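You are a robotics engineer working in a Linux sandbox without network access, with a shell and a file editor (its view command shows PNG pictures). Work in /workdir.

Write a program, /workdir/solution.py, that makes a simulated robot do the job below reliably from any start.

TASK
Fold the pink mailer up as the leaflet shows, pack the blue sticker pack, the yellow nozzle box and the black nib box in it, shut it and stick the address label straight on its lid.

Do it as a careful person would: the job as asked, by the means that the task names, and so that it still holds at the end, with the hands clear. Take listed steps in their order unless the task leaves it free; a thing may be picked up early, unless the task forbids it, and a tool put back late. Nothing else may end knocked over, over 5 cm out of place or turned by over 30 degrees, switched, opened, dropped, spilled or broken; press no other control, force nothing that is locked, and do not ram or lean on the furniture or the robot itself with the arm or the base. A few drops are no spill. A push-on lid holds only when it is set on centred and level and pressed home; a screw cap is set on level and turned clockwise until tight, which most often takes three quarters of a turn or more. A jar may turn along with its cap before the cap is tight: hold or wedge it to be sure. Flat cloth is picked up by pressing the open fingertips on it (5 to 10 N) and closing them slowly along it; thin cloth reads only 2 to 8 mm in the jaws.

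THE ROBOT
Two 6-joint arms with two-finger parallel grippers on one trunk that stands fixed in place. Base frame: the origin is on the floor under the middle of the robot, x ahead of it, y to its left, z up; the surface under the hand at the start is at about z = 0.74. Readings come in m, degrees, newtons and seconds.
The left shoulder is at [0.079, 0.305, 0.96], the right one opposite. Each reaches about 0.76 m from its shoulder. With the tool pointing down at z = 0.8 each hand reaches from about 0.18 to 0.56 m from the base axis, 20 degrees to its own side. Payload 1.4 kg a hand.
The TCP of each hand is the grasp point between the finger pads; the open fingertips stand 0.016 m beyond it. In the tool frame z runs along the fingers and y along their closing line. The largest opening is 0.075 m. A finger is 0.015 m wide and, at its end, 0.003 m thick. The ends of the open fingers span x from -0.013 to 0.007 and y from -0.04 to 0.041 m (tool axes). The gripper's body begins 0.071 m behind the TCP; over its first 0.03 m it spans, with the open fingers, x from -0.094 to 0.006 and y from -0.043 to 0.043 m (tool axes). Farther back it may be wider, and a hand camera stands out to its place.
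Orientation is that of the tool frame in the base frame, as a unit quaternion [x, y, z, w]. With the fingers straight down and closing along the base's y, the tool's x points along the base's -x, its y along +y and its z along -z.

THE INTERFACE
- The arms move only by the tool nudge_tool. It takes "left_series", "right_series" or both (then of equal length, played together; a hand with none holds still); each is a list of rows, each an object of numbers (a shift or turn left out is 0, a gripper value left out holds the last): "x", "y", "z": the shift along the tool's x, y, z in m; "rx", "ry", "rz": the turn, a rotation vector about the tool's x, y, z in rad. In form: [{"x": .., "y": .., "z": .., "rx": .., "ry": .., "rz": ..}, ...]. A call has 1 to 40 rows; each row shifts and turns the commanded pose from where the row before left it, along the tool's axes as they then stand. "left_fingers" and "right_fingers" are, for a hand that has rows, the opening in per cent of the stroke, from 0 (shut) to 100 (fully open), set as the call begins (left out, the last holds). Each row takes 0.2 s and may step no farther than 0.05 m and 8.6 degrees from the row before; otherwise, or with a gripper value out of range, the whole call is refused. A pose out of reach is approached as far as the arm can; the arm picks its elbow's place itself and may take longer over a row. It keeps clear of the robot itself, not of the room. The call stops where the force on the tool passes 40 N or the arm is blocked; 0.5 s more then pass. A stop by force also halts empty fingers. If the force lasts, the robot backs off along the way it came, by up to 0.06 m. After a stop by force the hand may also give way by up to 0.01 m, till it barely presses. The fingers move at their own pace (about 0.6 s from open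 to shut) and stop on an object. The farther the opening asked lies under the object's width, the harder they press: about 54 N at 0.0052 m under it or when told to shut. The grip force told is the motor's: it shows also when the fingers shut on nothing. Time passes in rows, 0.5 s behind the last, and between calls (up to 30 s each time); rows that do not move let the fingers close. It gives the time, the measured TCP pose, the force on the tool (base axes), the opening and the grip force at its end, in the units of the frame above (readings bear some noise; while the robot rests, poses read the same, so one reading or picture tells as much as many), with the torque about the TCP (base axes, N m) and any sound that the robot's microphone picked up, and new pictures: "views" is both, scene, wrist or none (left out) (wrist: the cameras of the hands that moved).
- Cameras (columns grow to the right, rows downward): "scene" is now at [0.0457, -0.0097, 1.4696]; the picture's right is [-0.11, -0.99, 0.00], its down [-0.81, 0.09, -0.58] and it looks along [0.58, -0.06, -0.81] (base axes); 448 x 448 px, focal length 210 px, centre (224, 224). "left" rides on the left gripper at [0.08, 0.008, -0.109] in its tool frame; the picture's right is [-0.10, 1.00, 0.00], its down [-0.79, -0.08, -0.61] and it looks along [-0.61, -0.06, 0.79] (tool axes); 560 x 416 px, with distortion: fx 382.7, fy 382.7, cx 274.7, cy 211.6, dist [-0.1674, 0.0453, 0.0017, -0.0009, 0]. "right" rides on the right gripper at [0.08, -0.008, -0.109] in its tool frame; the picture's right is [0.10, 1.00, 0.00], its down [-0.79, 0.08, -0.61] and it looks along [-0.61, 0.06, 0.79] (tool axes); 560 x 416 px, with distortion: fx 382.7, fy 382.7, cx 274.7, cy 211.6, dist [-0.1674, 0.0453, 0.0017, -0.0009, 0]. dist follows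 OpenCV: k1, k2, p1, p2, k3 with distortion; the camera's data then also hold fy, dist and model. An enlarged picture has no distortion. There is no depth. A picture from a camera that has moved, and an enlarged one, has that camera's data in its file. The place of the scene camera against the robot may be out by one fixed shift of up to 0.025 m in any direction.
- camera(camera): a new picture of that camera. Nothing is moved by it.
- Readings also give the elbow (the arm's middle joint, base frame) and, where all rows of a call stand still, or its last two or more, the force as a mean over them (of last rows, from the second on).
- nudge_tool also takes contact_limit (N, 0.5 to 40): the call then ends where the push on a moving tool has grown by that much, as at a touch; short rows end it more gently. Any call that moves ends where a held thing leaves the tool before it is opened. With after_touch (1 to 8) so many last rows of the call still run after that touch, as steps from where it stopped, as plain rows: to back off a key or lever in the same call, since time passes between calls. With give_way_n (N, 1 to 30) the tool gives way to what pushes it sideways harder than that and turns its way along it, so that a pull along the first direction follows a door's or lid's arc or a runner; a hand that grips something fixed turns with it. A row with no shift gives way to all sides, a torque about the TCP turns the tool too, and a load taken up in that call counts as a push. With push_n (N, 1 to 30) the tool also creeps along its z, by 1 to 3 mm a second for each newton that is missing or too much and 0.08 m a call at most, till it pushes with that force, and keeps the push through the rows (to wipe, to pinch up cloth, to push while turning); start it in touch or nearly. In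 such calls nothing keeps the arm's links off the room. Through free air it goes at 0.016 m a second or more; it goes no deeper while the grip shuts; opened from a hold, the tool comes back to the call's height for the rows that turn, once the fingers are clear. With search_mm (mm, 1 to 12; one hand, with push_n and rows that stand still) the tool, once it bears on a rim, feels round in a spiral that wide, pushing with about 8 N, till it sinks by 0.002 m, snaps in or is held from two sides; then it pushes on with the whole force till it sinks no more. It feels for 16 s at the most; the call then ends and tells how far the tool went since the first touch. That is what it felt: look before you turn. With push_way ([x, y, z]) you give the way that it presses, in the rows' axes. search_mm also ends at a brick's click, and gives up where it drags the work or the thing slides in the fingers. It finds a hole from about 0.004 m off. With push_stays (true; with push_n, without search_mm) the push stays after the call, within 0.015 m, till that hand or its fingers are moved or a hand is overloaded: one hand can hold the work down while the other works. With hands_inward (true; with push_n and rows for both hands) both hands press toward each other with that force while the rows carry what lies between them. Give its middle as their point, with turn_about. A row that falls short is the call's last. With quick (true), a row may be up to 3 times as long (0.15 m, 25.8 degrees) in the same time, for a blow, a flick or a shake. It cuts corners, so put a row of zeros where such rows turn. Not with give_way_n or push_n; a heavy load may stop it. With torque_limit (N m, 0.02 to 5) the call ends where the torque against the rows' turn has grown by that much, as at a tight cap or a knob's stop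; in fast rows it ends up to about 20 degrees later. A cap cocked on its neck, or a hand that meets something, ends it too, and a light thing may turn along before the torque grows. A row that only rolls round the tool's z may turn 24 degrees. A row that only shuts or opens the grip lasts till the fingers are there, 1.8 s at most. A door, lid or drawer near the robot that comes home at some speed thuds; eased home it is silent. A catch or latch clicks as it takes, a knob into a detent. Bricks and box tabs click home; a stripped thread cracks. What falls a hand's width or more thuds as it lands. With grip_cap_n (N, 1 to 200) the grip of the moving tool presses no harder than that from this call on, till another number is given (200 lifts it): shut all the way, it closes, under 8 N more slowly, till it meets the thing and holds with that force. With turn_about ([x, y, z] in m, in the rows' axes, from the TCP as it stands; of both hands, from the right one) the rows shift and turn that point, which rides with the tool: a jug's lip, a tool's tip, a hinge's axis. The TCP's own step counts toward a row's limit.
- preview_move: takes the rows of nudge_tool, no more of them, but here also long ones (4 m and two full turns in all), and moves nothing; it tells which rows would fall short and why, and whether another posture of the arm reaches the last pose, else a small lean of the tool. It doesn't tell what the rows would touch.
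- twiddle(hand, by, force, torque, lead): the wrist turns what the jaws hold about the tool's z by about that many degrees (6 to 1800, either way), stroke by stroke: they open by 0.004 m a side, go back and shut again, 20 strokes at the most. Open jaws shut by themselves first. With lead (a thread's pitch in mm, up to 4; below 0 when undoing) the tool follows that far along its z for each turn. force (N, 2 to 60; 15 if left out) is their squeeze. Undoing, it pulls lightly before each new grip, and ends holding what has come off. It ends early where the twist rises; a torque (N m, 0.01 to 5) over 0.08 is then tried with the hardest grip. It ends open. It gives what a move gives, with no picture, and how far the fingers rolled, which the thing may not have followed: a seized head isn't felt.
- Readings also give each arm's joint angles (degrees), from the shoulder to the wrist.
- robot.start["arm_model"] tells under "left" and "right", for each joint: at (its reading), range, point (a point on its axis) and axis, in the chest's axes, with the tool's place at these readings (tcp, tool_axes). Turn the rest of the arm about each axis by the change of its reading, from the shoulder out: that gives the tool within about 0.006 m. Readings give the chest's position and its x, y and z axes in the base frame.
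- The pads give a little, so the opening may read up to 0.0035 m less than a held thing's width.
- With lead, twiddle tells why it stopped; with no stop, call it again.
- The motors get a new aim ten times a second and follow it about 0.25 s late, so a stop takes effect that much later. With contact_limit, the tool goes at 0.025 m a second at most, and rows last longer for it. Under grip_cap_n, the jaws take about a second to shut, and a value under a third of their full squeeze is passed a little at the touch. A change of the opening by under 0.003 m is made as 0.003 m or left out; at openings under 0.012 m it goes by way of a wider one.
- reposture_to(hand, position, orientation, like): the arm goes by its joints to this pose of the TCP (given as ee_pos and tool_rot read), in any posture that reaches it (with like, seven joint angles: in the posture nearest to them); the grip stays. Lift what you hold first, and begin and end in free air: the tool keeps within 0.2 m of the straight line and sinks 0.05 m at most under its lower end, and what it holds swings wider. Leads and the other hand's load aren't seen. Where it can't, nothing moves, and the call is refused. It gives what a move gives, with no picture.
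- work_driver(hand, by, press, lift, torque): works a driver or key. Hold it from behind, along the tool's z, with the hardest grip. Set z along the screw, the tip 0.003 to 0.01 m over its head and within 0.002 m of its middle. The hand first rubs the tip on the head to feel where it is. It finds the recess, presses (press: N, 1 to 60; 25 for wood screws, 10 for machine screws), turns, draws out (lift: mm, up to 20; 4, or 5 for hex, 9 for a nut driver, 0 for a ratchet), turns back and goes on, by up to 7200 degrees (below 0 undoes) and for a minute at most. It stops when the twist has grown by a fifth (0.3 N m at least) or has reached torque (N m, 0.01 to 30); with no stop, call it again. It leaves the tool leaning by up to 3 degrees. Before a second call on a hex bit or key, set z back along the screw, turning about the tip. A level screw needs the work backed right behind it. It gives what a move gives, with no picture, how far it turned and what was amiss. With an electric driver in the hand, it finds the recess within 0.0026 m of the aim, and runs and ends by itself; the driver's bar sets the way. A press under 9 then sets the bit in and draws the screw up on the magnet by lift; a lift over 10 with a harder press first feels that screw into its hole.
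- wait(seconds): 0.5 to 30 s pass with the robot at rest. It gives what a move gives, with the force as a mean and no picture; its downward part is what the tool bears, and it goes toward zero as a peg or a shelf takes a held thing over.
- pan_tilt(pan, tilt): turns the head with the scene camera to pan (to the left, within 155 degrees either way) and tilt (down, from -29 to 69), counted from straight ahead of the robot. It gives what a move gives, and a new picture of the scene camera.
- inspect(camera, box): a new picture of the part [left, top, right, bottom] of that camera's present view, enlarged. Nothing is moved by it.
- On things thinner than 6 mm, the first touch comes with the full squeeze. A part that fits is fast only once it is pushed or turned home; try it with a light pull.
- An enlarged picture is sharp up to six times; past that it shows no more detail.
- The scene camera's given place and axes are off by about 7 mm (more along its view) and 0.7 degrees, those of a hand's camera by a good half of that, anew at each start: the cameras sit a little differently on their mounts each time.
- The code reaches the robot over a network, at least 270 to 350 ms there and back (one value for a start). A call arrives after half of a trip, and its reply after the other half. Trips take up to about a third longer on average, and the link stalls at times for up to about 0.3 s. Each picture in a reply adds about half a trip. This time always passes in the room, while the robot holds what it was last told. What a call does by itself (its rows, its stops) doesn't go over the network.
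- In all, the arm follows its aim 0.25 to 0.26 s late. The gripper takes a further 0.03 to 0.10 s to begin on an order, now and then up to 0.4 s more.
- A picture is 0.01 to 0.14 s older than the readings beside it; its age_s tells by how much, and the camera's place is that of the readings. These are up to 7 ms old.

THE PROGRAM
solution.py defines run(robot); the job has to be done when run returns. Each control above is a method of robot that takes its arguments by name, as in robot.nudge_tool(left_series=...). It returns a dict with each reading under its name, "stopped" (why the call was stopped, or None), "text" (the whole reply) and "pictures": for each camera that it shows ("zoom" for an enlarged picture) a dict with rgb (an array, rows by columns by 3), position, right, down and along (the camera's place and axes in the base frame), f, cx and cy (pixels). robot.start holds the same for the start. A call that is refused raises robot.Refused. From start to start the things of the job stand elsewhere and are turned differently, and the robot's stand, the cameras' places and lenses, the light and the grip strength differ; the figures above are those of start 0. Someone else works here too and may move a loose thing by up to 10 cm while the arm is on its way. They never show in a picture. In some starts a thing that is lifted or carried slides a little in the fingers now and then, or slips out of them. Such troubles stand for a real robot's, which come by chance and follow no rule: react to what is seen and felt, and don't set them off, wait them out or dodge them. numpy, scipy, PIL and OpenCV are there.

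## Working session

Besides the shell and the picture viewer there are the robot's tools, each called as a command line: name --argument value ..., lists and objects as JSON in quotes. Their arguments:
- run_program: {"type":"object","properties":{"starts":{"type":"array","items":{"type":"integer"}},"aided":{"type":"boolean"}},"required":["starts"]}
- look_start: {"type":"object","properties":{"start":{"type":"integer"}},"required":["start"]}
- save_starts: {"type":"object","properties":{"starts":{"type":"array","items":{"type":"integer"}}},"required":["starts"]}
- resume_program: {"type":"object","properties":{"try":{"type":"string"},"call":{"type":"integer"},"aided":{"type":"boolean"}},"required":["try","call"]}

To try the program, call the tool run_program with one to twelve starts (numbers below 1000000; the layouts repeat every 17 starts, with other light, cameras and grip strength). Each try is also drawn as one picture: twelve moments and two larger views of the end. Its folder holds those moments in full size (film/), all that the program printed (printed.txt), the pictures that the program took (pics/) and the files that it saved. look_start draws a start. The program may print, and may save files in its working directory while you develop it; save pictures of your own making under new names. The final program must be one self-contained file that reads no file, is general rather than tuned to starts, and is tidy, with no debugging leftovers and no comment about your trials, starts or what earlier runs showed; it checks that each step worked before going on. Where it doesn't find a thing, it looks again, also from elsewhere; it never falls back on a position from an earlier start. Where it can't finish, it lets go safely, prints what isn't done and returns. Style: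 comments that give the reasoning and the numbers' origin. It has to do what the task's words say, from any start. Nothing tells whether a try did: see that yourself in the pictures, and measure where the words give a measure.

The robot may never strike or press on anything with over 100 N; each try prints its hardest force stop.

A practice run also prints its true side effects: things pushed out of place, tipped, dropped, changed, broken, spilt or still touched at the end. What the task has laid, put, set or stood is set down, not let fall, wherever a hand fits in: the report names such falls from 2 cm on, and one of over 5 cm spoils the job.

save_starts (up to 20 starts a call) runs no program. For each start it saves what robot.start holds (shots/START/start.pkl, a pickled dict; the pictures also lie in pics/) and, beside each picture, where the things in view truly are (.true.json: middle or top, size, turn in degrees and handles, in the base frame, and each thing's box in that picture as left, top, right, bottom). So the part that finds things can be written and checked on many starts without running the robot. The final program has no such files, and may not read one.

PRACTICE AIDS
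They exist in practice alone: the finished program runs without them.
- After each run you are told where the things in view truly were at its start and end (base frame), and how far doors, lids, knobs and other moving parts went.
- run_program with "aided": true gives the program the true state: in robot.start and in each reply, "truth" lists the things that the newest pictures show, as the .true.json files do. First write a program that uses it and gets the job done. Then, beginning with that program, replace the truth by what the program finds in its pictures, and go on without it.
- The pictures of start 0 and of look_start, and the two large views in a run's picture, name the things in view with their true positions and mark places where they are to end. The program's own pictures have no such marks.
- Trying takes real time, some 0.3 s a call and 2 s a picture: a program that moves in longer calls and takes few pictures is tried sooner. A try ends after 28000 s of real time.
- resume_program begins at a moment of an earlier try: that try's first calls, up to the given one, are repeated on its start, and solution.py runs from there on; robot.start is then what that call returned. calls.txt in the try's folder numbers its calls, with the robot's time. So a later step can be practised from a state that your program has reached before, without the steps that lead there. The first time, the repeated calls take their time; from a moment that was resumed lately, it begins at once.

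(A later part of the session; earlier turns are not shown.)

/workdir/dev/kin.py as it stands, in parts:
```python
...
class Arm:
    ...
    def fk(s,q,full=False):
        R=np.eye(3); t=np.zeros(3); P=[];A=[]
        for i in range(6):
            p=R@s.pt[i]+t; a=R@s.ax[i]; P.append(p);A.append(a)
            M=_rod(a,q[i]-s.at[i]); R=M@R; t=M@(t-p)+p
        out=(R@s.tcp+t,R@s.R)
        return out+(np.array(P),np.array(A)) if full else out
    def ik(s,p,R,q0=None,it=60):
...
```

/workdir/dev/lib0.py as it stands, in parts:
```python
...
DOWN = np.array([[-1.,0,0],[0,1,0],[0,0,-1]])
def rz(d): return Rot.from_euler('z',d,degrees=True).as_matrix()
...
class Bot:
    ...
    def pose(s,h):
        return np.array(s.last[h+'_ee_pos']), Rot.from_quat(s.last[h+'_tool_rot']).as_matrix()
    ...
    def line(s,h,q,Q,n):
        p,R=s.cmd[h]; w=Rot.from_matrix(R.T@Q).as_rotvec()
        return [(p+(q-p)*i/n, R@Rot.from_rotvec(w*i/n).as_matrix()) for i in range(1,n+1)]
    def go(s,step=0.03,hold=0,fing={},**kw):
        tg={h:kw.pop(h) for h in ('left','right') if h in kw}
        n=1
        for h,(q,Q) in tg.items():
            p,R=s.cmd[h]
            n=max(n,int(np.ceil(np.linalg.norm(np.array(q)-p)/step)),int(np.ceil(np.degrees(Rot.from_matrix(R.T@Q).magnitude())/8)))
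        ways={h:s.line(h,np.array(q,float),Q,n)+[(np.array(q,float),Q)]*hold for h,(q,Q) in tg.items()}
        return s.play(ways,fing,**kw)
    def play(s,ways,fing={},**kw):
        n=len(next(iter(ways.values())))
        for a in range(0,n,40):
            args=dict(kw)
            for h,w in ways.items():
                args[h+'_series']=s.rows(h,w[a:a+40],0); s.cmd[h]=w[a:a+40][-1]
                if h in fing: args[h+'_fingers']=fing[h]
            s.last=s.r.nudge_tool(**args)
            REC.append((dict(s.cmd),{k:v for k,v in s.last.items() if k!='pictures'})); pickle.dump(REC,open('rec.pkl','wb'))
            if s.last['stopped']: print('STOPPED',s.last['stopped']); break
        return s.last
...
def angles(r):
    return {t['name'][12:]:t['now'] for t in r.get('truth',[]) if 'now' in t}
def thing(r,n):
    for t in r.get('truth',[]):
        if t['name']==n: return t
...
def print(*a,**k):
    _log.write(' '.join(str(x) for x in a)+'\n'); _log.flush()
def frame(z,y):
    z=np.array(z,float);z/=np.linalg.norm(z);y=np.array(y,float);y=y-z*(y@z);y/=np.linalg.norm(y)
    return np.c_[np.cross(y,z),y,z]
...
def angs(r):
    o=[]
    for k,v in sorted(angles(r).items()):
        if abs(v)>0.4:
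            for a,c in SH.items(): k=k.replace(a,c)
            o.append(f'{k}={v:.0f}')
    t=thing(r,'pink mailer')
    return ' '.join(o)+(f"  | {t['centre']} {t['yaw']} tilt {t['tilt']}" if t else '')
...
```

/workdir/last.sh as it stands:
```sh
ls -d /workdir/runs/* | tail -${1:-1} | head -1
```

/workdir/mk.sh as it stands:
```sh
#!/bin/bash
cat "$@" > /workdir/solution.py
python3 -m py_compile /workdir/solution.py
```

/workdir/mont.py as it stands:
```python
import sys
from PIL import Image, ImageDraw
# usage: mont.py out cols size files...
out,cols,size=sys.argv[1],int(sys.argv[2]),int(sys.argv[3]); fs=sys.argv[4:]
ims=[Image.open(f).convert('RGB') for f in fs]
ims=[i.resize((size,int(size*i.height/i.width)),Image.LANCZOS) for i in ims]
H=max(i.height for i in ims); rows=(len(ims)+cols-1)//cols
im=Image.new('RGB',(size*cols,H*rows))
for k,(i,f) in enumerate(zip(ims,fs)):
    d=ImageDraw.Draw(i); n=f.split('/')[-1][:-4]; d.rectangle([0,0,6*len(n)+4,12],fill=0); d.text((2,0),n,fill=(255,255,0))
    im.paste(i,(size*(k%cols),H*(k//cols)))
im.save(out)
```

View /workdir/pics/a.png

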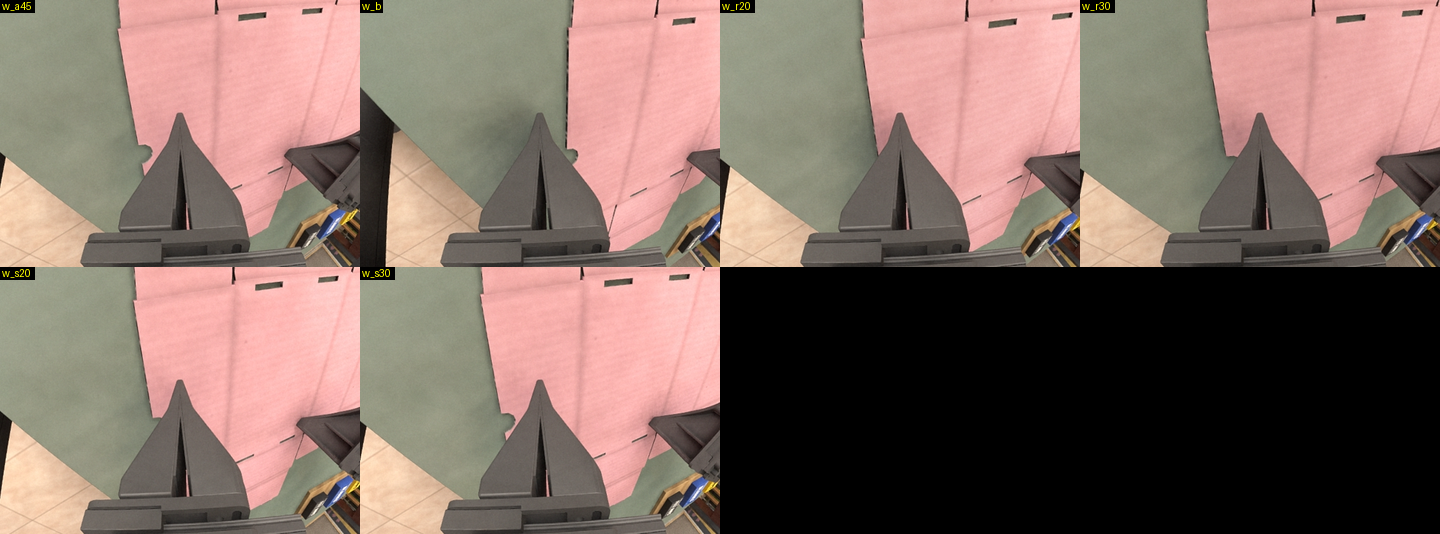

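```bash
cd /workdir; cat > dev/stiff.py <<'EOF'
import sys; sys.path.insert(0,'/workdir/dev')
from kin import *
import pickle
np.set_printoptions(precision=2,suppress=True,linewidth=200)
st=pickle.load(open('/workdir/shots/5/start.pkl','rb'))
REC=pickle.load(open(sys.argv[1]+'/rec.pkl','rb'))
for h in ('left','right'):
    A=Arm(st,h); D=[];T=[]
    for cmd,r in REC:
        qm=np.radians(r[h+'_joint angles'])[[0,1,3,4,5,6]]
        qm,_=A.ik(np.array(r[h+'_ee_pos']),Rot.from_quat(r[h+'_tool_rot']).as_matrix(),qm)
        qc,e=A.ik(*cmd[h],qm)
        x,Q,P,Ax=A.fk(qm,True)
        tau=np.cross(Ax,x-P)@np.array(r[h+'_force'])+Ax@np.array(r[h+'_wrist_torque'])
        D.append(qm-qc);T.append(tau)
        if h=='left': print(np.degrees(qm-qc),tau)
    D=np.array(D);T=np.array(T)
    print(h,'K',(T*T).sum(0)/(D*T).sum(0),(D*T).sum(0)/(D*D).sum(0))
EOF
python3 dev/stiff.py runs/008_start5; cat runs/008_start5/calls.txt | head -3; ls -la --time-style=full-iso runs/008_start5 runs/008_start5/film | cut -c40-
```

```text
[-0.08  0.01  0.16 -0.3   0.01 -0.01] [ 0.12 -0.32 -0.48 -0.12 -0.05  0.03]
[ 0.02 -0.05  0.41 -0.4  -0.   -0.23] [-0.59  0.03  0.69  0.46  0.32 -0.03]
[ 0.36 -0.28  0.1   0.35  0.9   0.06] [ 0.48 -2.06  0.48  0.76  0.45  0.03]
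[ 0.28  0.21  0.18 -0.39  0.78 -0.03] [ 0.5  -0.01 -0.38 -0.25 -0.21  0.03]
[ 0.6  -0.21  0.16  1.99 -0.34  0.92] [ 1.99 -2.63  0.63  1.04 -0.1   0.18]
[ 0.2   0.15  0.34  0.39 -0.42  0.44] [-0.03  0.16  0.5   0.34 -0.05  0.05]
[ 0.13  0.15  0.42 -0.65 -0.04  0.14] [ 0.5   0.53 -0.66 -0.64 -0.48  0.06]
[ 0.15  0.21  0.34 -0.65 -0.04  0.06] [-0.07  0.56  0.17 -0.05 -0.19  0.04]
[ 0.05  0.18 -0.06  0.09 -0.02 -0.16] [ 0.26 -0.01 -0.75 -0.44 -0.19 -0.09]
[ 0.18  0.13  0.01 -0.1   0.07  0.09] [-0.11 -0.26  0.73  0.57  0.22  0.  ]
[-0.02  0.05  0.45 -0.61  0.16  0.02] [ 0.41 -0.28  0.56  0.39 -0.02  0.12]
[ 0.22  0.    0.22 -0.19 -0.38  0.14] [ 0.1   0.24  0.64  0.36 -0.05  0.03]
[ 0.28  0.37  0.17 -0.49 -0.11  0.22] [-0.29  0.82  0.51  0.08 -0.12  0.03]
[ 0.19  0.32  0.25 -0.54 -0.14  0.13] [ 0.05  0.27 -0.08 -0.16 -0.17  0.05]
[-0.    0.28  0.34 -0.55 -0.02 -0.23] [-0.02 -0.05 -0.65 -0.35 -0.05 -0.12]
[ 0.17 -0.06  0.45 -0.57  0.34  0.17] [-0.3   0.77  1.67  0.85  0.06  0.19]
[ 0.02 -0.2   0.43 -0.26 -0.   -0.23] [ 0.06 -0.44 -0.4  -0.14  0.06 -0.06]
left K [222.02 451.37 394.76 106.29 106.72  23.06] [ 92.49 146.66  41.77  18.09  11.63  13.26]
right K [1032.42  369.17  510.89   55.02  360.24  -34.22] [ 46.7  366.56 477.59   5.39   1.49  -3.45]
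1 3.5 s nudge_tool
2 6.1 s nudge_tool
3 8.4 s nudge_tool


2-27 17:57:44.115710493 +0000 .
2-27 17:55:58.291706029 +0000 ..
1-01 00:00:00.000000000 +0000 calls.txt
2-27 17:57:44.111710493 +0000 film
1-01 00:00:00.000000000 +0000 film.png
2-27 17:57:11.763709128 +0000 log.txt
2-27 17:57:11.756416594 +0000 pics
2-27 17:55:58.813168340 +0000 printed.txt
2-27 17:57:11.763709128 +0000 rec.pkl
2-27 17:55:58.299612713 +0000 solution.py
2-27 17:57:05.115708848 +0000 w_a45.png
2-27 17:57:11.891709134 +0000 w_b.png
2-27 17:56:26.063707201 +0000 w_r20.png
2-27 17:56:51.399708269 +0000 w_r30.png
2-27 17:56:30.855707403 +0000 w_s20.png
2-27 17:56:55.683708450 +0000 w_s30.png



-27 17:57:44.111710493 +0000 .
-27 17:57:44.115710493 +0000 ..
-01 00:00:00.000000000 +0000 00_0s.png
-01 00:00:00.000000000 +0000 01_6s.png
-01 00:00:00.000000000 +0000 02_6s.png
-01 00:00:00.000000000 +0000 03_11s.png
-01 00:00:00.000000000 +0000 04_11s.png
-01 00:00:00.000000000 +0000 05_16s.png
-01 00:00:00.000000000 +0000 06_16s.png
-01 00:00:00.000000000 +0000 07_24s.png
-01 00:00:00.000000000 +0000 08_24s.png
-01 00:00:00.000000000 +0000 09_31s.png
-01 00:00:00.000000000 +0000 10_31s.png
-01 00:00:00.000000000 +0000 11_34s.png
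```

```bash
cd /workdir
cat > dev/e4.py <<'EOF'
KQ=np.array([250,400,400,40,30,13.])
def run(robot):
    b=Bot(robot); A={h:Arm(robot.start,h) for h in ('left','right')}
    m=thing(robot.start,'pink mailer'); a=m['yaw']; c=np.array(m['centre']); c[2]=0.74; M=rz(a)
    U,V,Z=M.T
    off=np.array([0,0,0.016])
    def P(u,v,z,R,F=None,h='left',o=None):
        o=off if o is None else o
        x=c+M@np.array([u,v,z])/1000; p=x-R@o
        if F is None: return (p,R)
        q,e=A[h].ik(p,R,np.radians(b.last[h+'_joint angles'])[[0,1,3,4,5,6]]); _,_,Pt,Ax=A[h].fk(q,True)
        return A[h].fk(q+np.cross(Ax,x-Pt)@(M@np.array(F,float))/KQ)
    def tip(h='left'):
        p,R=b.pose(h); return M.T@(p+R@off-c)*1000
    def st(tag,h='left'):
        print(tag,h,np.round(tip(h),1),np.round(M.T@b.last[h+'_force'],1),angs(b.last))
    def W(n): Image.fromarray(b.last['pictures']['left']['rgb']).save('w_%s.png'%n)
    RR=rz(a+90)@DOWN; o16=np.array([0,0,0.016])
    def RLf(t): t=np.radians(t); return frame(-Z*np.cos(t)+V*np.sin(t),V)
    RL=RLf(25)
    b.go(left=([0.28,0.15,0.9],RL),right=([0.35,-0.3,0.9],RR),fing={'left':0,'right':100})
    b.go(left=P(-50,-160,20,RL),right=P(30,50,20,RR),hold=1)
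    b.go(left=P(-50,-160,5,RL,(0,0,-20)),right=P(30,50,2,RR,(0,0,-22),'right'),step=0.005,hold=2); st('down'); st('down','right')
    for F in ((10,0,-20),(-10,0,-20),(0,10,-20),(0,-10,-20)):
        b.go(left=P(-50,-160,5,RL,F),hold=3); st(F)
    b.go(left=P(-50,-160,30,RL),fing={'left':100})
    off=np.array([0,-0.0375,0.016]); c0=c.copy()
    for t in (25,8,42):
        RL=RLf(t)
        b.go(left=P(-50,-145,25,RL))
        b.go(left=P(-50,-142,-5,RL),step=0.003,contact_limit=4); st('touch')
        b.cmd['left']=b.pose('left'); z0=tip()[2]
        b.go(left=P(-50,-142,z0+1,RL),hold=1); st('up')
        b.go(left=P(-50,-132,z0+0.7,RL),step=0.002,hold=1); st('edge')
        b.go(left=P(-50,-132,z0+0.3,RL,(0,7,0)),step=0.002,hold=1,views='wrist'); st('pre'); W('p%d'%t)
        b.go(left=P(-50,-132,z0+8,RL,(0,6,2)),step=0.003); st('rise')
        b.go(left=P(-50,-125,z0+20,RL),step=0.005,views='wrist'); st('rise2'); W('s%d'%t)
        if angles(b.last).get('front wall',0)>5: break
        m=thing(b.last,'pink mailer'); c=np.array(m['centre']); c[2]=0.74
EOF
./mk.sh dev/kin.py dev/lib0.py dev/e4.py
```

```text
(no output)
```

run_program --starts '[5]' --aided true

```text
start 5: the program ran to its end; ended at 53 s after 29 calls; force stops 0; side effects: none; picture: runs/009_start5/film.png
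truly, at the start (base frame, m): pink mailer middle [0.411, -0.052, 0.741], turned -107.0 degrees; blue sticker pack middle [0.557, -0.517, 0.756], turned -114.0 degrees; pink mailer inside top [0.415, -0.053, 0.743], turned -107.0 degrees; yellow nozzle box middle [0.635, -0.552, 0.756], turned -114.0 degrees; black nib box middle [0.479, -0.483, 0.756], turned -114.0 degrees; address label middle [0.353, 0.298, 0.815], turned -78.0 degrees; label feeder middle [0.39, 0.306, 0.777], turned -78.0 degrees; pink mailer left inner wall middle [0.474, 0.155, 0.741], turned to 0.0 degrees (shut 90.0, open 0.0); pink mailer left front ear middle [0.355, 0.1, 0.741], turned to -0.0 degrees (shut 90.0, open 0.0); pink mailer left wall top middle [0.463, 0.119, 0.741], turned to 0.0 degrees (shut 90.0, open 0.0); pink mailer left outer wall middle [0.452, 0.081, 0.741], turned to 0.0 degrees (shut 90.0, open 0.0); order goods board middle [0.557, -0.517, 0.744], turned -114.0 degrees; pink mailer right inner wall middle [0.348, -0.258, 0.741], turned to 0.0 degrees (shut 90.0, open 0.0); pink mailer front wall middle [0.316, -0.023, 0.741], turned to 0.0 degrees (shut 90.0, open 0.0)
truly, at the end (base frame, m): pink mailer middle [0.411, -0.051, 0.741], turned -107.0 degrees; blue sticker pack middle [0.557, -0.517, 0.756], turned -114.0 degrees; pink mailer inside top [0.415, -0.053, 0.743], turned -107.0 degrees; yellow nozzle box middle [0.635, -0.552, 0.756], turned -114.0 degrees; black nib box middle [0.479, -0.483, 0.756], turned -114.0 degrees; address label middle [0.353, 0.298, 0.815], turned -78.0 degrees; pink mailer back wall middle [0.506, -0.08, 0.742], turned to 0.0 degrees (shut 90.0, open 0.0); pink mailer front wall middle [0.316, -0.023, 0.741], turned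 to -0.0 degrees (shut 90.0, open 0.0); pink mailer left front ear middle [0.355, 0.1, 0.742], turned to 0.0 degrees (shut 90.0, open 0.0); pink mailer right back ear middle [0.468, -0.203, 0.742], turned to 0.0 degrees (shut 90.0, open 0.0); pink mailer right outer wall middle [0.371, -0.184, 0.742], turned to 0.0 degrees (shut 90.0, open 0.0); pink mailer right wall top middle [0.359, -0.222, 0.742], turned to -0.0 degrees (shut 90.0, open 0.0); pink mailer lid middle [0.6, -0.109, 0.742], turned to -0.0 degrees (shut 90.0, open 0.0); pink mailer left outer wall middle [0.452, 0.082, 0.742], turned to 0.0 degrees (shut 90.0, open 0.0); pink mailer left back ear middle [0.543, 0.043, 0.742], turned to 0.0 degrees (shut 90.0, open 0.0); pink mailer right lid wing middle [0.566, -0.223, 0.742], turned to -0.0 degrees (shut 90.0, open 0.0)
truly, parts that move: pink mailer left inner wall turns from 90 (shut) to 0 (open) degrees: 0 at the start, 0 to 0 on the way, 0 at the end; pink mailer left front ear turns from 90 (shut) to 0 (open) degrees: -0 at the start, -0 to -0 on the way, 0 at the end; pink mailer left wall top turns from 90 (shut) to 0 (open) degrees: 0 at the start, 0 to 0 on the way, -0 at the end; pink mailer left outer wall turns from 90 (shut) to 0 (open) degrees: 0 at the start, 0 to 0 on the way, 0 at the end; pink mailer right inner wall turns from 90 (shut) to 0 (open) degrees: 0 at the start, 0 to 0 on the way, 0 at the end; pink mailer front wall turns from 90 (shut) to 0 (open) degrees: 0 at the start, 0 to 0 on the way, -0 at the end; pink mailer right wall top turns from 90 (shut) to 0 (open) degrees: 0 at the start, 0 to 0 on the way, -0 at the end; pink mailer right outer wall turns from 90 (shut) to 0 (open) degrees: 0 at the start, 0 to 0 on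 the way, 0 at the end
```

```bash
cd /workdir; d=$(./last.sh); cut -c1-200 $d/log.txt; python3 mont.py pics/a.png 3 400 $d/w_*.png; python3 dev/stiff.py $d | sed -n '3,7p'
```

```text
down left [ -51.9 -169.1    4.4] [ 0.2 -5.5 15. ]   | [0.411, -0.052, 0.741] -107.0 tilt 0
down right [31.4 47.9  1.2] [ 3.6 -1.3 19.5]   | [0.411, -0.052, 0.741] -107.0 tilt 0
(10, 0, -20) left [ -51.9 -169.1    4.4] [ 0.8 -4.1 15.1]   | [0.411, -0.052, 0.741] -107.0 tilt 0
(-10, 0, -20) left [ -59.5 -171.1    2.3] [ 15.  -11.9  25.3]   | [0.411, -0.052, 0.741] -107.0 tilt 0
(0, 10, -20) left [ -54.8 -167.4    4.5] [  6.6 -12.3  18. ]   | [0.411, -0.052, 0.741] -107.0 tilt 0
(0, -10, -20) left [ -55.3 -169.6    3.8] [ 5.5 -7.  17. ]   | [0.411, -0.052, 0.741] -107.0 tilt 0
STOPPED stopped in row 11 (left hand): the force on the tool changed by as much as was asked; the commanded pose now lies on the row's line, as far along as the tool got
touch left [ -67.5 -130.9    8.3] [ 1.5 -0.3  1.1]   | [0.411, -0.051, 0.742] -107.0 tilt 0
up left [ -50.1 -142.8    9.2] [ 0.7  1.2 -1.5]   | [0.411, -0.051, 0.741] -107.0 tilt 0
edge left [ -49.1 -132.     9.9] [-0.5 -1.   0.5]   | [0.411, -0.051, 0.741] -107.0 tilt 0
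pre left [ -46.9 -121.3   13.5] [-1.1 -0.4 -0.5]   | [0.411, -0.051, 0.741] -107.0 tilt 0
rise left [ -46.4 -121.1   21.5] [-0.4 -0.  -1.7]   | [0.411, -0.051, 0.741] -107.0 tilt 0
rise2 left [ -48.9 -124.9   28.6] [ 1.   0.6 -2.3]   | [0.411, -0.051, 0.741] -107.0 tilt 0
STOPPED stopped in row 3 (left hand): the force on the tool changed by as much as was asked; the commanded pose now lies on the row's line, as far along as the tool got
touch left [ -49.3 -144.8   23.5] [ 0.6  0.2 -0.6]   | [0.411, -0.051, 0.741] -107.0 tilt 0
up left [ -49.6 -142.8   25. ] [ 0.4 -0.6 -1.2]   | [0.411, -0.051, 0.741] -107.0 tilt 0
edge left [ -50.  -133.4   25.2] [-1.4 -3.3  1.6]   | [0.411, -0.051, 0.741] -107.0 tilt 0
pre left [ -48.4 -118.3   26.7] [1.4 0.9 0.3]   | [0.411, -0.051, 0.741] -107.0 tilt 0
rise left [ -48.6 -119.8   32.7] [-0.9  0.1 -2.1]   | [0.411, -0.051, 0.741] -107.0 tilt 0
rise2 left [ -51.5 -128.4   42.8] [-1.3 -2.  -2.9]   | [0.411, -0.051, 0.741] -107.0 tilt 0
STOPPED stopped in row 3 (left hand): the force on the tool changed by as much as was asked; the commanded pose now lies on the row's line, as far along as the tool got
touch left [ -49.6 -146.1   23.4] [ 0.7  0.5 -1.3]   | [0.411, -0.051, 0.741] -107.0 tilt 0
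up left [ -50.  -141.3   25.3] [-1.7 -1.6  0.9]   | [0.411, -0.051, 0.741] -107.0 tilt 0
edge left [ -51.4 -132.    24.7] [-0.9 -1.8  0.7]   | [0.411, -0.051, 0.741] -107.0 tilt 0
pre left [ -49.  -124.2   29.8] [-2.6 -1.4  1.8]   | [0.411, -0.051, 0.741] -107.0 tilt 0
rise left [ -48.8 -123.6   38.6] [ 1.4  1.2 -2. ]   | [0.411, -0.051, 0.741] -107.0 tilt 0
rise2 left [ -50.7 -124.5   44.4] [ 0.1 -0.7 -2. ]   | [0.411, -0.051, 0.741] -107.0 tilt 0
[ 0.48 -1.33 -0.48  1.16  2.37 -0.51] [ 1.08 -3.65 -1.    0.36  0.48 -0.05]
[-0.16 -1.1  -0.    3.69  4.8  -0.51] [ 1.02 -3.94 -1.59  0.07  0.48 -0.1 ]
[ 0.32 -1.67 -0.23 -1.32 -0.24  0.17] [ 6.02 -7.74 -5.4  -1.25 -1.    0.04]
[ 0.15 -1.3   0.07  3.31  0.04  1.36] [ 3.89 -4.57 -1.6   0.22 -0.62  0.26]
[-0.31 -1.73 -0.34 -1.45  4.36 -1.96] [ 2.69 -4.83 -2.63 -0.4  -0.04  0.01]
```

View /workdir/pics/a.png

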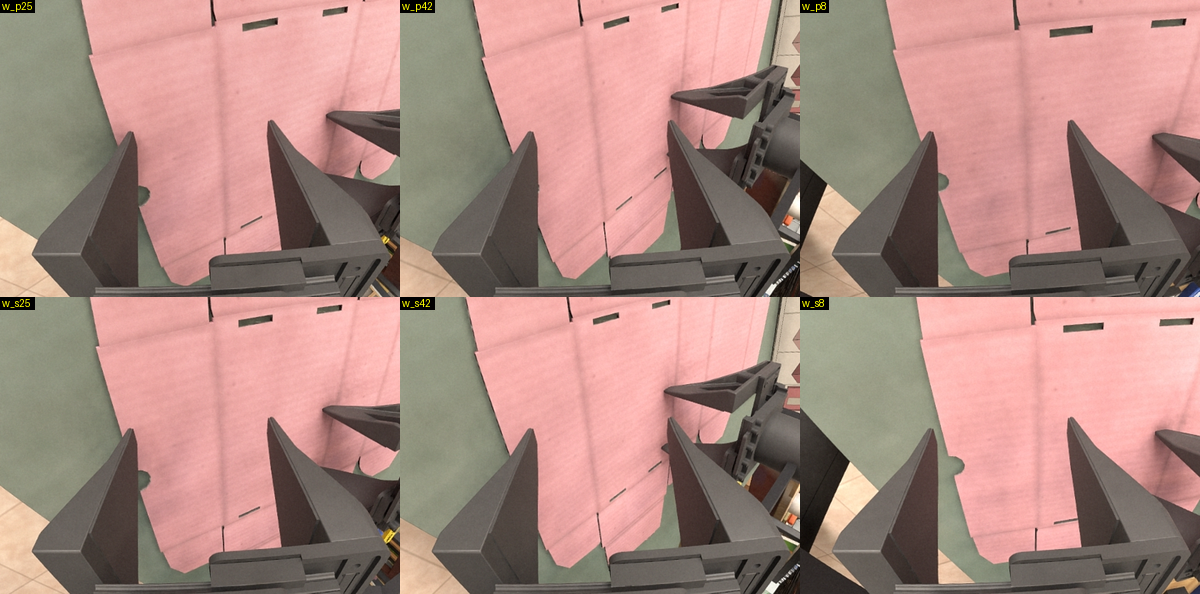

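```bash
cd /workdir; python3 - <<'EOF'
import pickle,numpy as np
from scipy.spatial.transform import Rotation as Rot
np.set_printoptions(precision=4,suppress=True,linewidth=200)
R=pickle.load(open('runs/009_start5/rec.pkl','rb'))
pc=None
for i,(c,r) in enumerate(R[:11]):
    p=np.array(r['left_ee_pos']); Q=Rot.from_quat(r['left_tool_rot']).as_matrix()
    print(i,r['t'],'cmd',c['left'][0],'meas',p,'rot',np.degrees(Rot.from_matrix(Q@c['left'][1].T).as_rotvec()).round(1),r['left_joint angles'],r.get('left_mean force'),r['left_wrist_torque'])
    print('     ',[l for l in r['text'].split('\n') if not l.startswith(('left_','right_','chest','head','t:'))])
EOF
```

```text
0 3.5 cmd [0.28 0.15 0.9 ] meas [0.2804 0.1501 0.8995] rot [-0.1 -0.1  0.1] [50.7, -12.7, 0.0, 139.4, 32.0, 103.6, -58.8] None [-0.02, 0.08, 0.04]
      ["left joints allow a turn about the tool's z of: [50.0, -190.0]", "right joints allow a turn about the tool's z of: [100.0, -140.0]"]
1 6.3 cmd [0.2661 0.0446 0.7745] meas [0.2648 0.0455 0.7736] rot [ 0.2 -0.1 -0.2] [65.7, 25.3, 0.0, 132.3, 5.4, 108.6, -44.2] None [0.04, 0.04, -0.02]
      ["left joints allow a turn about the tool's z of: [0.0, -50.0]", "right joints allow a turn about the tool's z of: [70.0, -160.0]"]
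2 8.6 cmd [0.2532 0.0508 0.7484] meas [0.2584 0.0488 0.7591] rot [ 0.5 -2.4 -0.3] [66.0, 27.8, 0.0, 132.6, 4.2, 107.6, -43.2] None [-0.03, 0.09, -0.03]
      ["left hand out of reach, approached as far as the arm can: row 7 (row 7: the arm would meet the robot's body; short by 0.004 m and 1.0 degrees)", "left joints allow a turn about the tool's z of: [0.0, -40.0]", "right joints allow a turn about the tool's z of: [70.0, -160.0]"]
3 9.6 cmd [0.2507 0.0319 0.7496] meas [0.2584 0.0488 0.7591] rot [ 4.4 -3.2  1.1] [66.0, 27.8, 0.0, 132.6, 4.2, 107.6, -43.2] None [-0.04, 0.16, -0.04]
      ["left hand out of reach, approached as far as the arm can: row 1 (row 1: the arm would meet the robot's body; short by 0.02 m and 4.0 degrees)", "left joints allow a turn about the tool's z of: [0.0, -40.0]"]
4 11.4 cmd [0.2553 0.0696 0.7483] meas [0.2588 0.0564 0.7571] rot [-3.1 -1.1 -0.2] [65.2, 27.7, 0.0, 133.3, 4.4, 107.5, -42.4] [-16.47, -9.66, 24.38] [0.1, 0.07, 0.0]
      ["left joints allow a turn about the tool's z of: [0.0, -40.0]"]
5 13.1 cmd [0.2661 0.0432 0.755 ] meas [0.2609 0.051  0.7592] rot [1.4 1.  1.1] [65.3, 27.7, 0.0, 132.6, 4.3, 107.4, -43.0] [-14.02, -2.05, 18.55] [-0.02, 0.03, 0.06]
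      ["left joints allow a turn about the tool's z of: [10.0, -50.0]"]
6 14.3 cmd [0.2401 0.0589 0.7427] meas [0.2589 0.0521 0.7585] rot [-0.8 -5.5 -0.5] [65.7, 27.6, 0.0, 133.1, 4.0, 107.7, -42.8] None [-0.04, 0.0, 0.0]
      ["left hand out of reach, approached as far as the arm can: row 2 (row 2: the arm would meet the robot's body; short by 0.013 m and 3.0 degrees)", "left joints allow a turn about the tool's z of: [0.0, -40.0]"]
7 15.5 cmd [0.2661 0.0446 0.7845] meas [0.2773 0.0542 0.7946] rot [ 2.9 -4.1  0.7] [65.3, 22.7, 0.0, 131.5, 9.1, 113.3, -45.4] None [-0.09, 0.01, 0.0]
      ["left joints allow a turn about the tool's z of: [0.0, -60.0]"]
8 16.8 cmd [0.313  0.0302 0.7953] meas [0.324  0.0393 0.8103] rot [ 2.8 -4.4  0.8] [59.2, 25.3, 0.0, 122.5, 12.9, 111.6, -51.6] None [-0.05, -0.03, 0.03]
      ["left joints allow a turn about the tool's z of: [60.0, -180.0]"]
9 20.2 cmd [0.3159 0.0294 0.7653] meas [0.3294 0.0415 0.7801] rot [ 3.  -4.3  0.7] [58.3, 30.6, 0.0, 123.6, 6.5, 111.4, -52.6] None [-0.02, 0.08, 0.01]
      ["left joints allow a turn about the tool's z of: [60.0, -180.0]", "stopped in row 11 (left hand): the force on the tool changed by as much as was asked; the commanded pose now lies on the row's line, as far along as the tool got"]
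10 21.4 cmd [0.3159 0.0294 0.7797] meas [0.315  0.0295 0.7796] rot [-0.1 -0.2 -0.4] [59.1, 29.3, 0.0, 123.4, 7.9, 106.4, -51.1] None [0.0, -0.03, 0.03]
      ["left joints allow a turn about the tool's z of: [60.0, -180.0]"]
```

```bash
cd /workdir
python3 - <<'EOF'
s=open('dev/lib0.py').read()
s=s.replace("            if s.last['stopped']: print","""            for l in s.last['text'].split('\\n'):
                if not l.startswith(('left_','right_','chest','head','t:','left joints','right joints')): print('  !!',l)
                for h in ways:
                    if l.startswith(h+' hand out of reach'): s.cmd[h]=s.pose(h)
            if s.last['stopped']: print""")
open('dev/lib0.py','w').write(s)
s=open('dev/e4.py').read()
i=s.index("    b.go(left=([0.28")
s=s[:i]+'''    off=np.array([0,-0.0375,0.016])
    b.go(left=([0.32,0.15,0.9],RL),right=([0.35,-0.3,0.9],RR),fing={'left':100,'right':100})
    b.go(left=P(-70,-145,20,RL),right=P(30,50,20,RR,o=o16),hold=1)
    b.go(right=P(30,50,2,RR,(0,0,-22),'right',o=o16),step=0.005)
    for t in (25,8,38):
        RL=RLf(t)
        b.go(left=P(-70,-143,20,RL))
        b.go(left=P(-70,-141,0,RL),step=0.005,hold=1); st('touch')
        z0=tip()[2]
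        b.go(left=P(-70,-141,z0+2,RL),hold=1); st('up')
        b.go(left=P(-70,-131,z0+1.2,RL),step=0.002,hold=1); st('edge')
        b.go(left=P(-70,-131,z0+0.5,RL,(0,7,0)),step=0.002,hold=1,views='wrist'); st('pre'); W('p%d'%t)
        b.go(left=P(-70,-131,z0+8,RL,(0,6,2)),step=0.003); st('rise')
        b.go(left=P(-70,-125,z0+20,RL),step=0.005,views='wrist'); st('rise2'); W('s%d'%t)
        if angles(b.last).get('front wall',0)>5: break
        m=thing(b.last,'pink mailer'); c=np.array(m['centre']); c[2]=0.74
'''
s=s.replace('[250,400,400,40,30,13.]','[250,250,250,35,25,13.]')
open('dev/e4.py','w').write(s)
EOF
./mk.sh dev/kin.py dev/lib0.py dev/e4.py
```

```text
(no output)
```

run_program --starts '[5]' --aided true

```text
start 5: the program ran to its end; ended at 48 s after 24 calls; force stops 0; side effects: mo box is still touched; picture: runs/010_start5/film.png
truly, at the start (base frame, m): pink mailer middle [0.411, -0.052, 0.741], turned -107.0 degrees; blue sticker pack middle [0.557, -0.517, 0.756], turned -114.0 degrees; pink mailer inside top [0.415, -0.053, 0.743], turned -107.0 degrees; yellow nozzle box middle [0.635, -0.552, 0.756], turned -114.0 degrees; black nib box middle [0.479, -0.483, 0.756], turned -114.0 degrees; address label middle [0.353, 0.298, 0.815], turned -78.0 degrees; label feeder middle [0.39, 0.306, 0.777], turned -78.0 degrees; pink mailer left inner wall middle [0.474, 0.155, 0.741], turned to 0.0 degrees (shut 90.0, open 0.0); pink mailer left front ear middle [0.355, 0.1, 0.741], turned to -0.0 degrees (shut 90.0, open 0.0); pink mailer left wall top middle [0.463, 0.119, 0.741], turned to 0.0 degrees (shut 90.0, open 0.0); pink mailer left outer wall middle [0.452, 0.081, 0.741], turned to 0.0 degrees (shut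 90.0, open 0.0); order goods board middle [0.557, -0.517, 0.744], turned -114.0 degrees; pink mailer right inner wall middle [0.348, -0.258, 0.741], turned to 0.0 degrees (shut 90.0, open 0.0); pink mailer front wall middle [0.316, -0.023, 0.741], turned to 0.0 degrees (shut 90.0, open 0.0)
truly, at the end (base frame, m): pink mailer middle [0.411, -0.051, 0.741], turned -107.0 degrees; blue sticker pack middle [0.557, -0.517, 0.756], turned -114.0 degrees; pink mailer inside top [0.415, -0.052, 0.743], turned -107.0 degrees; yellow nozzle box middle [0.635, -0.552, 0.756], turned -114.0 degrees; black nib box middle [0.479, -0.483, 0.756], turned -114.0 degrees; address label middle [0.353, 0.298, 0.815], turned -78.0 degrees; pink mailer back wall middle [0.506, -0.08, 0.741], turned to 0.0 degrees (shut 90.0, open 0.0); pink mailer left front ear middle [0.355, 0.101, 0.742], turned to -0.0 degrees (shut 90.0, open 0.0); pink mailer front wall middle [0.316, -0.022, 0.742], turned to 0.1 degrees (shut 90.0, open 0.0); pink mailer right back ear middle [0.468, -0.203, 0.742], turned to 0.0 degrees (shut 90.0, open 0.0); pink mailer right outer wall middle [0.371, -0.184, 0.741], turned to 0.0 degrees (shut 90.0, open 0.0); pink mailer left outer wall middle [0.452, 0.082, 0.741], turned to 0.0 degrees (shut 90.0, open 0.0); pink mailer right wall top middle [0.359, -0.221, 0.742], turned to -0.0 degrees (shut 90.0, open 0.0); pink mailer lid middle [0.6, -0.109, 0.742], turned to -0.0 degrees (shut 90.0, open 0.0); pink mailer left wall top middle [0.463, 0.119, 0.742], turned to -0.0 degrees (shut 90.0, open 0.0); pink mailer left back ear middle [0.543, 0.044, 0.742], turned to 0.0 degrees (shut 90.0, open 0.0)
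truly, parts that move: pink mailer left inner wall turns from 90 (shut) to 0 (open) degrees: 0 at the start, 0 to 0 on the way, 0 at the end; pink mailer left front ear turns from 90 (shut) to 0 (open) degrees: -0 at the start, -0 to -0 on the way, -0 at the end; pink mailer left wall top turns from 90 (shut) to 0 (open) degrees: 0 at the start, 0 to 0 on the way, -0 at the end; pink mailer left outer wall turns from 90 (shut) to 0 (open) degrees: 0 at the start, 0 to 0 on the way, 0 at the end; pink mailer right inner wall turns from 90 (shut) to 0 (open) degrees: 0 at the start, 0 to 0 on the way, 0 at the end; pink mailer front wall turns from 90 (shut) to 0 (open) degrees: 0 at the start, 0 to 6.4 on the way, 0.1 at the end; pink mailer right wall top turns from 90 (shut) to 0 (open) degrees: 0 at the start, 0 to 0 on the way, -0 at the end; pink mailer right outer wall turns from 90 (shut) to 0 (open) degrees: 0 at the start, 0 to 0 on the way, 0 at the end
```

```bash
cd /workdir; d=$(./last.sh); cut -c1-200 $d/log.txt; python3 mont.py pics/a.png 3 400 $d/w_*.png
```

```text
touch left [ -71.9 -142.9    3.8] [ 0.9 -6.1 18.4]   | [0.411, -0.051, 0.741] -107.0 tilt 0
up left [ -71.5 -142.4    5.2] [ 2.  -0.7  1.6]   | [0.411, -0.051, 0.741] -107.0 tilt 0
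edge left [ -71.1 -131.7    5. ] [-1.  -2.   1.2]   | [0.411, -0.051, 0.741] -107.0 tilt 0
pre left [ -71.3 -130.2    6.5] [-0.7 -5.2 -1.2] fwall=1  | [0.411, -0.051, 0.741] -107.0 tilt 0
rise left [ -68.6 -120.6   15.9] [-0.9 -0.3 -2.8] fwall=1  | [0.411, -0.051, 0.741] -107.0 tilt 0
rise2 left [ -70.4 -124.8   22.7] [ 0.  -0.1 -2.1] fwall=1  | [0.411, -0.051, 0.741] -107.0 tilt 0
touch left [ -71.8 -140.9    2.5] [-0.3 -3.3  5.1] fwall=1  | [0.411, -0.051, 0.741] -107.0 tilt 0
up left [ -71.1 -140.8    3. ] [ 0.  -0.8 -1.4] fwall=1  | [0.411, -0.051, 0.741] -107.0 tilt 0
edge left [ -71.  -131.6    2.9] [-0.6 -3.7  1. ] fwall=1  | [0.411, -0.051, 0.741] -107.0 tilt 0
pre left [ -71.3 -129.6    4.3] [ 0.7 -1.2 -1. ] fwall=1  | [0.411, -0.051, 0.741] -107.0 tilt 0
rise left [ -71.3 -129.4   11.1] [ 0.9 -0.9 -3.6] fwall=6  | [0.411, -0.051, 0.741] -107.0 tilt 0
rise2 left [ -70.9 -125.    20.7] [ 0.  -0.1 -1.1]   | [0.411, -0.051, 0.741] -107.0 tilt 0
touch left [ -72.3 -142.7    4.8] [  1.1 -17.7  31.3]   | [0.411, -0.051, 0.741] -107.0 tilt 0
up left [ -71.3 -142.4    6.6] [ 2.4 -4.8  5.4]   | [0.411, -0.051, 0.741] -107.0 tilt 0
edge left [ -72.5 -141.5    5.3] [  1.8 -18.1  24. ]   | [0.411, -0.051, 0.741] -107.0 tilt 0
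pre left [ -72.6 -140.7    5.8] [  3.3 -18.9  23.1]   | [0.411, -0.051, 0.741] -107.0 tilt 0
rise left [ -69.1 -123.6   18.1] [ 0.2  0.5 -1.6]   | [0.411, -0.051, 0.741] -107.0 tilt 0
rise2 left [ -70.2 -124.9   24.3] [-0.7 -0.7 -3.2]   | [0.411, -0.051, 0.741] -107.0 tilt 0
```

View /workdir/pics/a.png

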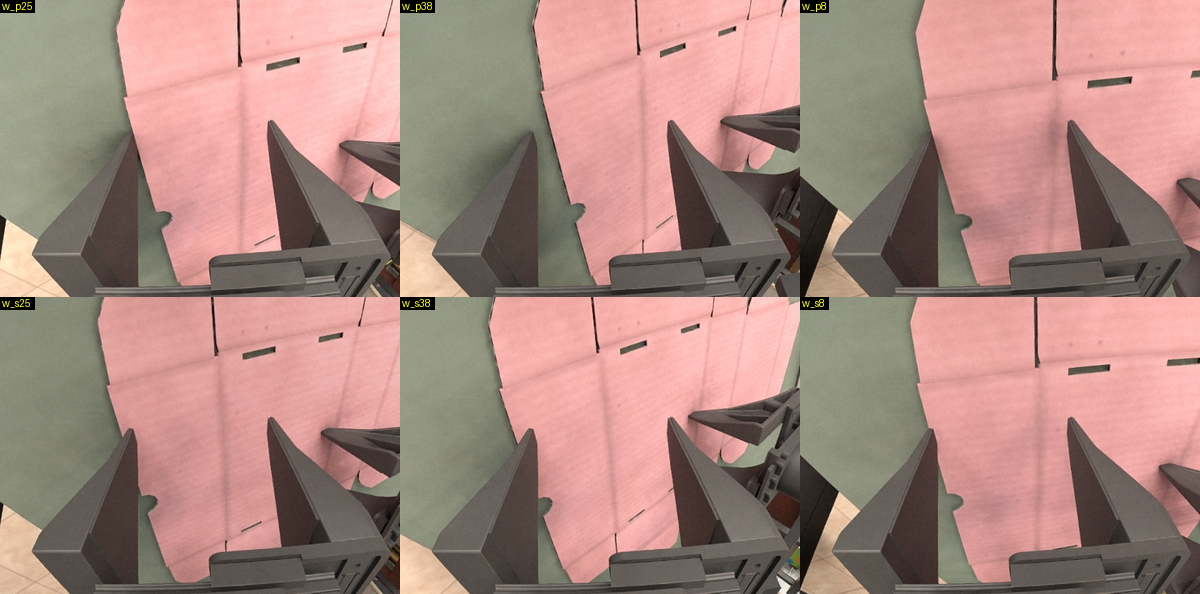

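```bash
cd /workdir; python3 - <<'EOF'
s=open('dev/e4.py').read()
i=s.index("    off=np.array([0,-0.0375")
s=s[:i]+'''    off=np.array([0,-0.0375,0.016]); RL=RLf(8); u=-70
    b.go(left=([0.32,0.15,0.9],RL),right=([0.35,-0.3,0.9],RR),fing={'left':100,'right':60})
    b.go(left=P(u,-143,20,RL),right=P(75,40,20,RR,o=o16),hold=1)
    b.go(right=P(75,40,2,RR,(0,0,-22),'right',o=o16),left=P(u,-141,0,RL),step=0.005,hold=1); st('touch')
    z0=tip()[2]
    b.go(left=P(u,-141,z0+2,RL),hold=1); st('up')
    b.go(left=P(u,-131,z0+1.2,RL),step=0.002,hold=1); st('edge')
    b.go(left=P(u,-131,z0+0.5,RL,(0,7,0)),step=0.002,hold=1); st('pre')
    def arc(t,N):
        t=np.radians(t); return P(u,-60-71*np.cos(t),z0+0.5+71*np.sin(t),RL,(0,N*np.cos(t)+np.sin(t),-N*np.sin(t)+np.cos(t)))
    for ts in ((2,5,8),(12,16,20),(25,30,35),(40,45,50)):
        b.play({'left':[arc(t,8) for t in ts]}); st(ts)
    b.go(left=P(u,-100,45,RL),step=0.004,views='wrist'); st('in'); W('0')
    b.go(left=P(u,-140,45,RL),step=0.01,hold=3,views='wrist'); st('rel'); W('1')
    th=np.radians(angles(b.last).get('front wall',0))
    zz=max(z0+2,71*np.sin(th)-8)
    b.go(left=P(u,-142,zz,RL),step=0.01); st('low')
    b.play({'left':b.line('left',*P(u,-100,45,RL),10)}); st('again')
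    b.go(left=P(u,-63,50,RL),step=0.005); st('90')
    b.go(left=P(u,-135,45,RL),step=0.01,hold=3,views='wrist'); st('rel'); W('2')
    b.last=robot.wait(seconds=10); st('wait')
'''
open('dev/e4.py','w').write(s)
EOF
./mk.sh dev/kin.py dev/lib0.py dev/e4.py
```

```text
(no output)
```

run_program --starts '[5]' --aided true

```text
start 5: the program ran to its end; ended at 47 s after 17 calls; force stops 0; side effects: mo box is still touched; picture: runs/011_start5/film.png
truly, at the start (base frame, m): pink mailer middle [0.411, -0.052, 0.741], turned -107.0 degrees; blue sticker pack middle [0.557, -0.517, 0.756], turned -114.0 degrees; pink mailer inside top [0.415, -0.053, 0.743], turned -107.0 degrees; yellow nozzle box middle [0.635, -0.552, 0.756], turned -114.0 degrees; black nib box middle [0.479, -0.483, 0.756], turned -114.0 degrees; address label middle [0.353, 0.298, 0.815], turned -78.0 degrees; label feeder middle [0.39, 0.306, 0.777], turned -78.0 degrees; pink mailer left inner wall middle [0.474, 0.155, 0.741], turned to 0.0 degrees (shut 90.0, open 0.0); pink mailer left front ear middle [0.355, 0.1, 0.741], turned to -0.0 degrees (shut 90.0, open 0.0); pink mailer left wall top middle [0.463, 0.119, 0.741], turned to 0.0 degrees (shut 90.0, open 0.0); pink mailer left outer wall middle [0.452, 0.081, 0.741], turned to 0.0 degrees (shut 90.0, open 0.0); order goods board middle [0.557, -0.517, 0.744], turned -114.0 degrees; pink mailer right inner wall middle [0.348, -0.258, 0.741], turned to 0.0 degrees (shut 90.0, open 0.0); pink mailer front wall middle [0.316, -0.023, 0.741], turned to 0.0 degrees (shut 90.0, open 0.0)
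truly, at the end (base frame, m): pink mailer middle [0.411, -0.051, 0.741], turned -107.0 degrees; pink mailer inside top [0.415, -0.052, 0.743], turned -107.0 degrees; black nib box middle [0.479, -0.483, 0.756], turned -114.0 degrees; pink mailer right outer wall middle [0.371, -0.184, 0.742], turned to 0.0 degrees (shut 90.0, open 0.0); pink mailer right back ear middle [0.467, -0.203, 0.742], turned to 0.0 degrees (shut 90.0, open 0.0); pink mailer left front ear middle [0.355, 0.101, 0.742], turned to -0.0 degrees (shut 90.0, open 0.0); pink mailer front wall middle [0.316, -0.022, 0.742], turned to -0.0 degrees (shut 90.0, open 0.0); pink mailer back wall middle [0.507, -0.08, 0.741], turned to 0.0 degrees (shut 90.0, open 0.0); pink mailer right wall top middle [0.359, -0.221, 0.742], turned to -0.0 degrees (shut 90.0, open 0.0); pink mailer left outer wall middle [0.452, 0.082, 0.742], turned to 0.0 degrees (shut 90.0, open 0.0); pink mailer right inner wall middle [0.348, -0.258, 0.742], turned to -0.0 degrees (shut 90.0, open 0.0); pink mailer right front ear middle [0.28, -0.146, 0.742], turned to 0.0 degrees (shut 90.0, open 0.0); pink mailer right lid wing middle [0.566, -0.223, 0.741], turned to 0.0 degrees (shut 90.0, open 0.0); pink mailer lid middle [0.6, -0.109, 0.742], turned to -0.0 degrees (shut 90.0, open 0.0); pink mailer left back ear middle [0.543, 0.043, 0.742], turned to 0.0 degrees (shut 90.0, open 0.0); pink mailer left lid wing middle [0.635, 0.004, 0.742], turned to -0.0 degrees (shut 90.0, open 0.0)
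truly, parts that move: pink mailer left inner wall turns from 90 (shut) to 0 (open) degrees: 0 at the start, 0 to 0 on the way, 0 at the end; pink mailer left front ear turns from 90 (shut) to 0 (open) degrees: -0 at the start, -0 to -0 on the way, -0 at the end; pink mailer left wall top turns from 90 (shut) to 0 (open) degrees: 0 at the start, 0 to 0 on the way, -0 at the end; pink mailer left outer wall turns from 90 (shut) to 0 (open) degrees: 0 at the start, 0 to 0 on the way, 0 at the end; pink mailer right inner wall turns from 90 (shut) to 0 (open) degrees: 0 at the start, 0 to 0 on the way, -0 at the end; pink mailer front wall turns from 90 (shut) to 0 (open) degrees: 0 at the start, 0 to 7 on the way, -0 at the end; pink mailer right wall top turns from 90 (shut) to 0 (open) degrees: 0 at the start, 0 to 0 on the way, -0 at the end; pink mailer right outer wall turns from 90 (shut) to 0 (open) degrees: 0 at the start, 0 to 0 on the way, 0 at the end
```

```bash
cd /workdir; d=$(./last.sh); cut -c1-200 $d/log.txt; python3 mont.py pics/a.png 3 400 $d/w_*.png
```

```text
touch left [ -70.1 -142.     2.3] [-1.5 -4.4  8. ]   | [0.411, -0.052, 0.741] -107.0 tilt 0
up left [ -69.2 -141.4    3.8] [-0.9 -1.2 -1.2]   | [0.411, -0.052, 0.741] -107.0 tilt 0
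edge left [ -68.6 -132.2    3.2] [-1.8 -1.1  0.6]   | [0.411, -0.052, 0.741] -107.0 tilt 0
pre left [ -69.2 -129.9    4.2] [ 1.7 -1.5 -0.6] fwall=1  | [0.411, -0.051, 0.741] -107.0 tilt 0
(2, 5, 8) left [ -69.3 -129.    12.3] [ 0.5 -3.3 -3.5] fwall=7  | [0.411, -0.051, 0.741] -107.0 tilt 0
(12, 16, 20) left [ -66. -110.   28.] [-0.9  0.3 -0.7]   | [0.411, -0.051, 0.741] -107.0 tilt 0
(25, 30, 35) left [ -67.1 -104.1   43.2] [-1.7 -2.2  0.6]   | [0.411, -0.051, 0.741] -107.0 tilt 0
(40, 45, 50) left [-68.1 -93.4  56.1] [-0.6 -2.5 -0.8]   | [0.411, -0.051, 0.741] -107.0 tilt 0
in left [ -71.  -100.    45.3] [ 0.9 -0.1  1.6]   | [0.411, -0.051, 0.741] -107.0 tilt 0
rel left [ -71.  -141.9   43.5] [ 0.3  2.3 -0.4]   | [0.411, -0.051, 0.741] -107.0 tilt 0
low left [ -69.4 -143.2    3.9] [-0.1 -0.3  1.4]   | [0.411, -0.051, 0.741] -107.0 tilt 0
again left [ -69.3 -100.6   44.5] [-1.6 -3.   0.8]   | [0.411, -0.051, 0.741] -107.0 tilt 0
90 left [-71.1 -62.5  50.2] [-2.7 -5.8  0.6]   | [0.411, -0.051, 0.741] -107.0 tilt 0
rel left [ -70.6 -135.7   43.3] [ 2.1  2.5 -0.6]   | [0.411, -0.051, 0.741] -107.0 tilt 0
wait left [ -70.6 -135.8   43.4] [0.7 0.9 0.1]   | [0.411, -0.051, 0.741] -107.0 tilt 0
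```

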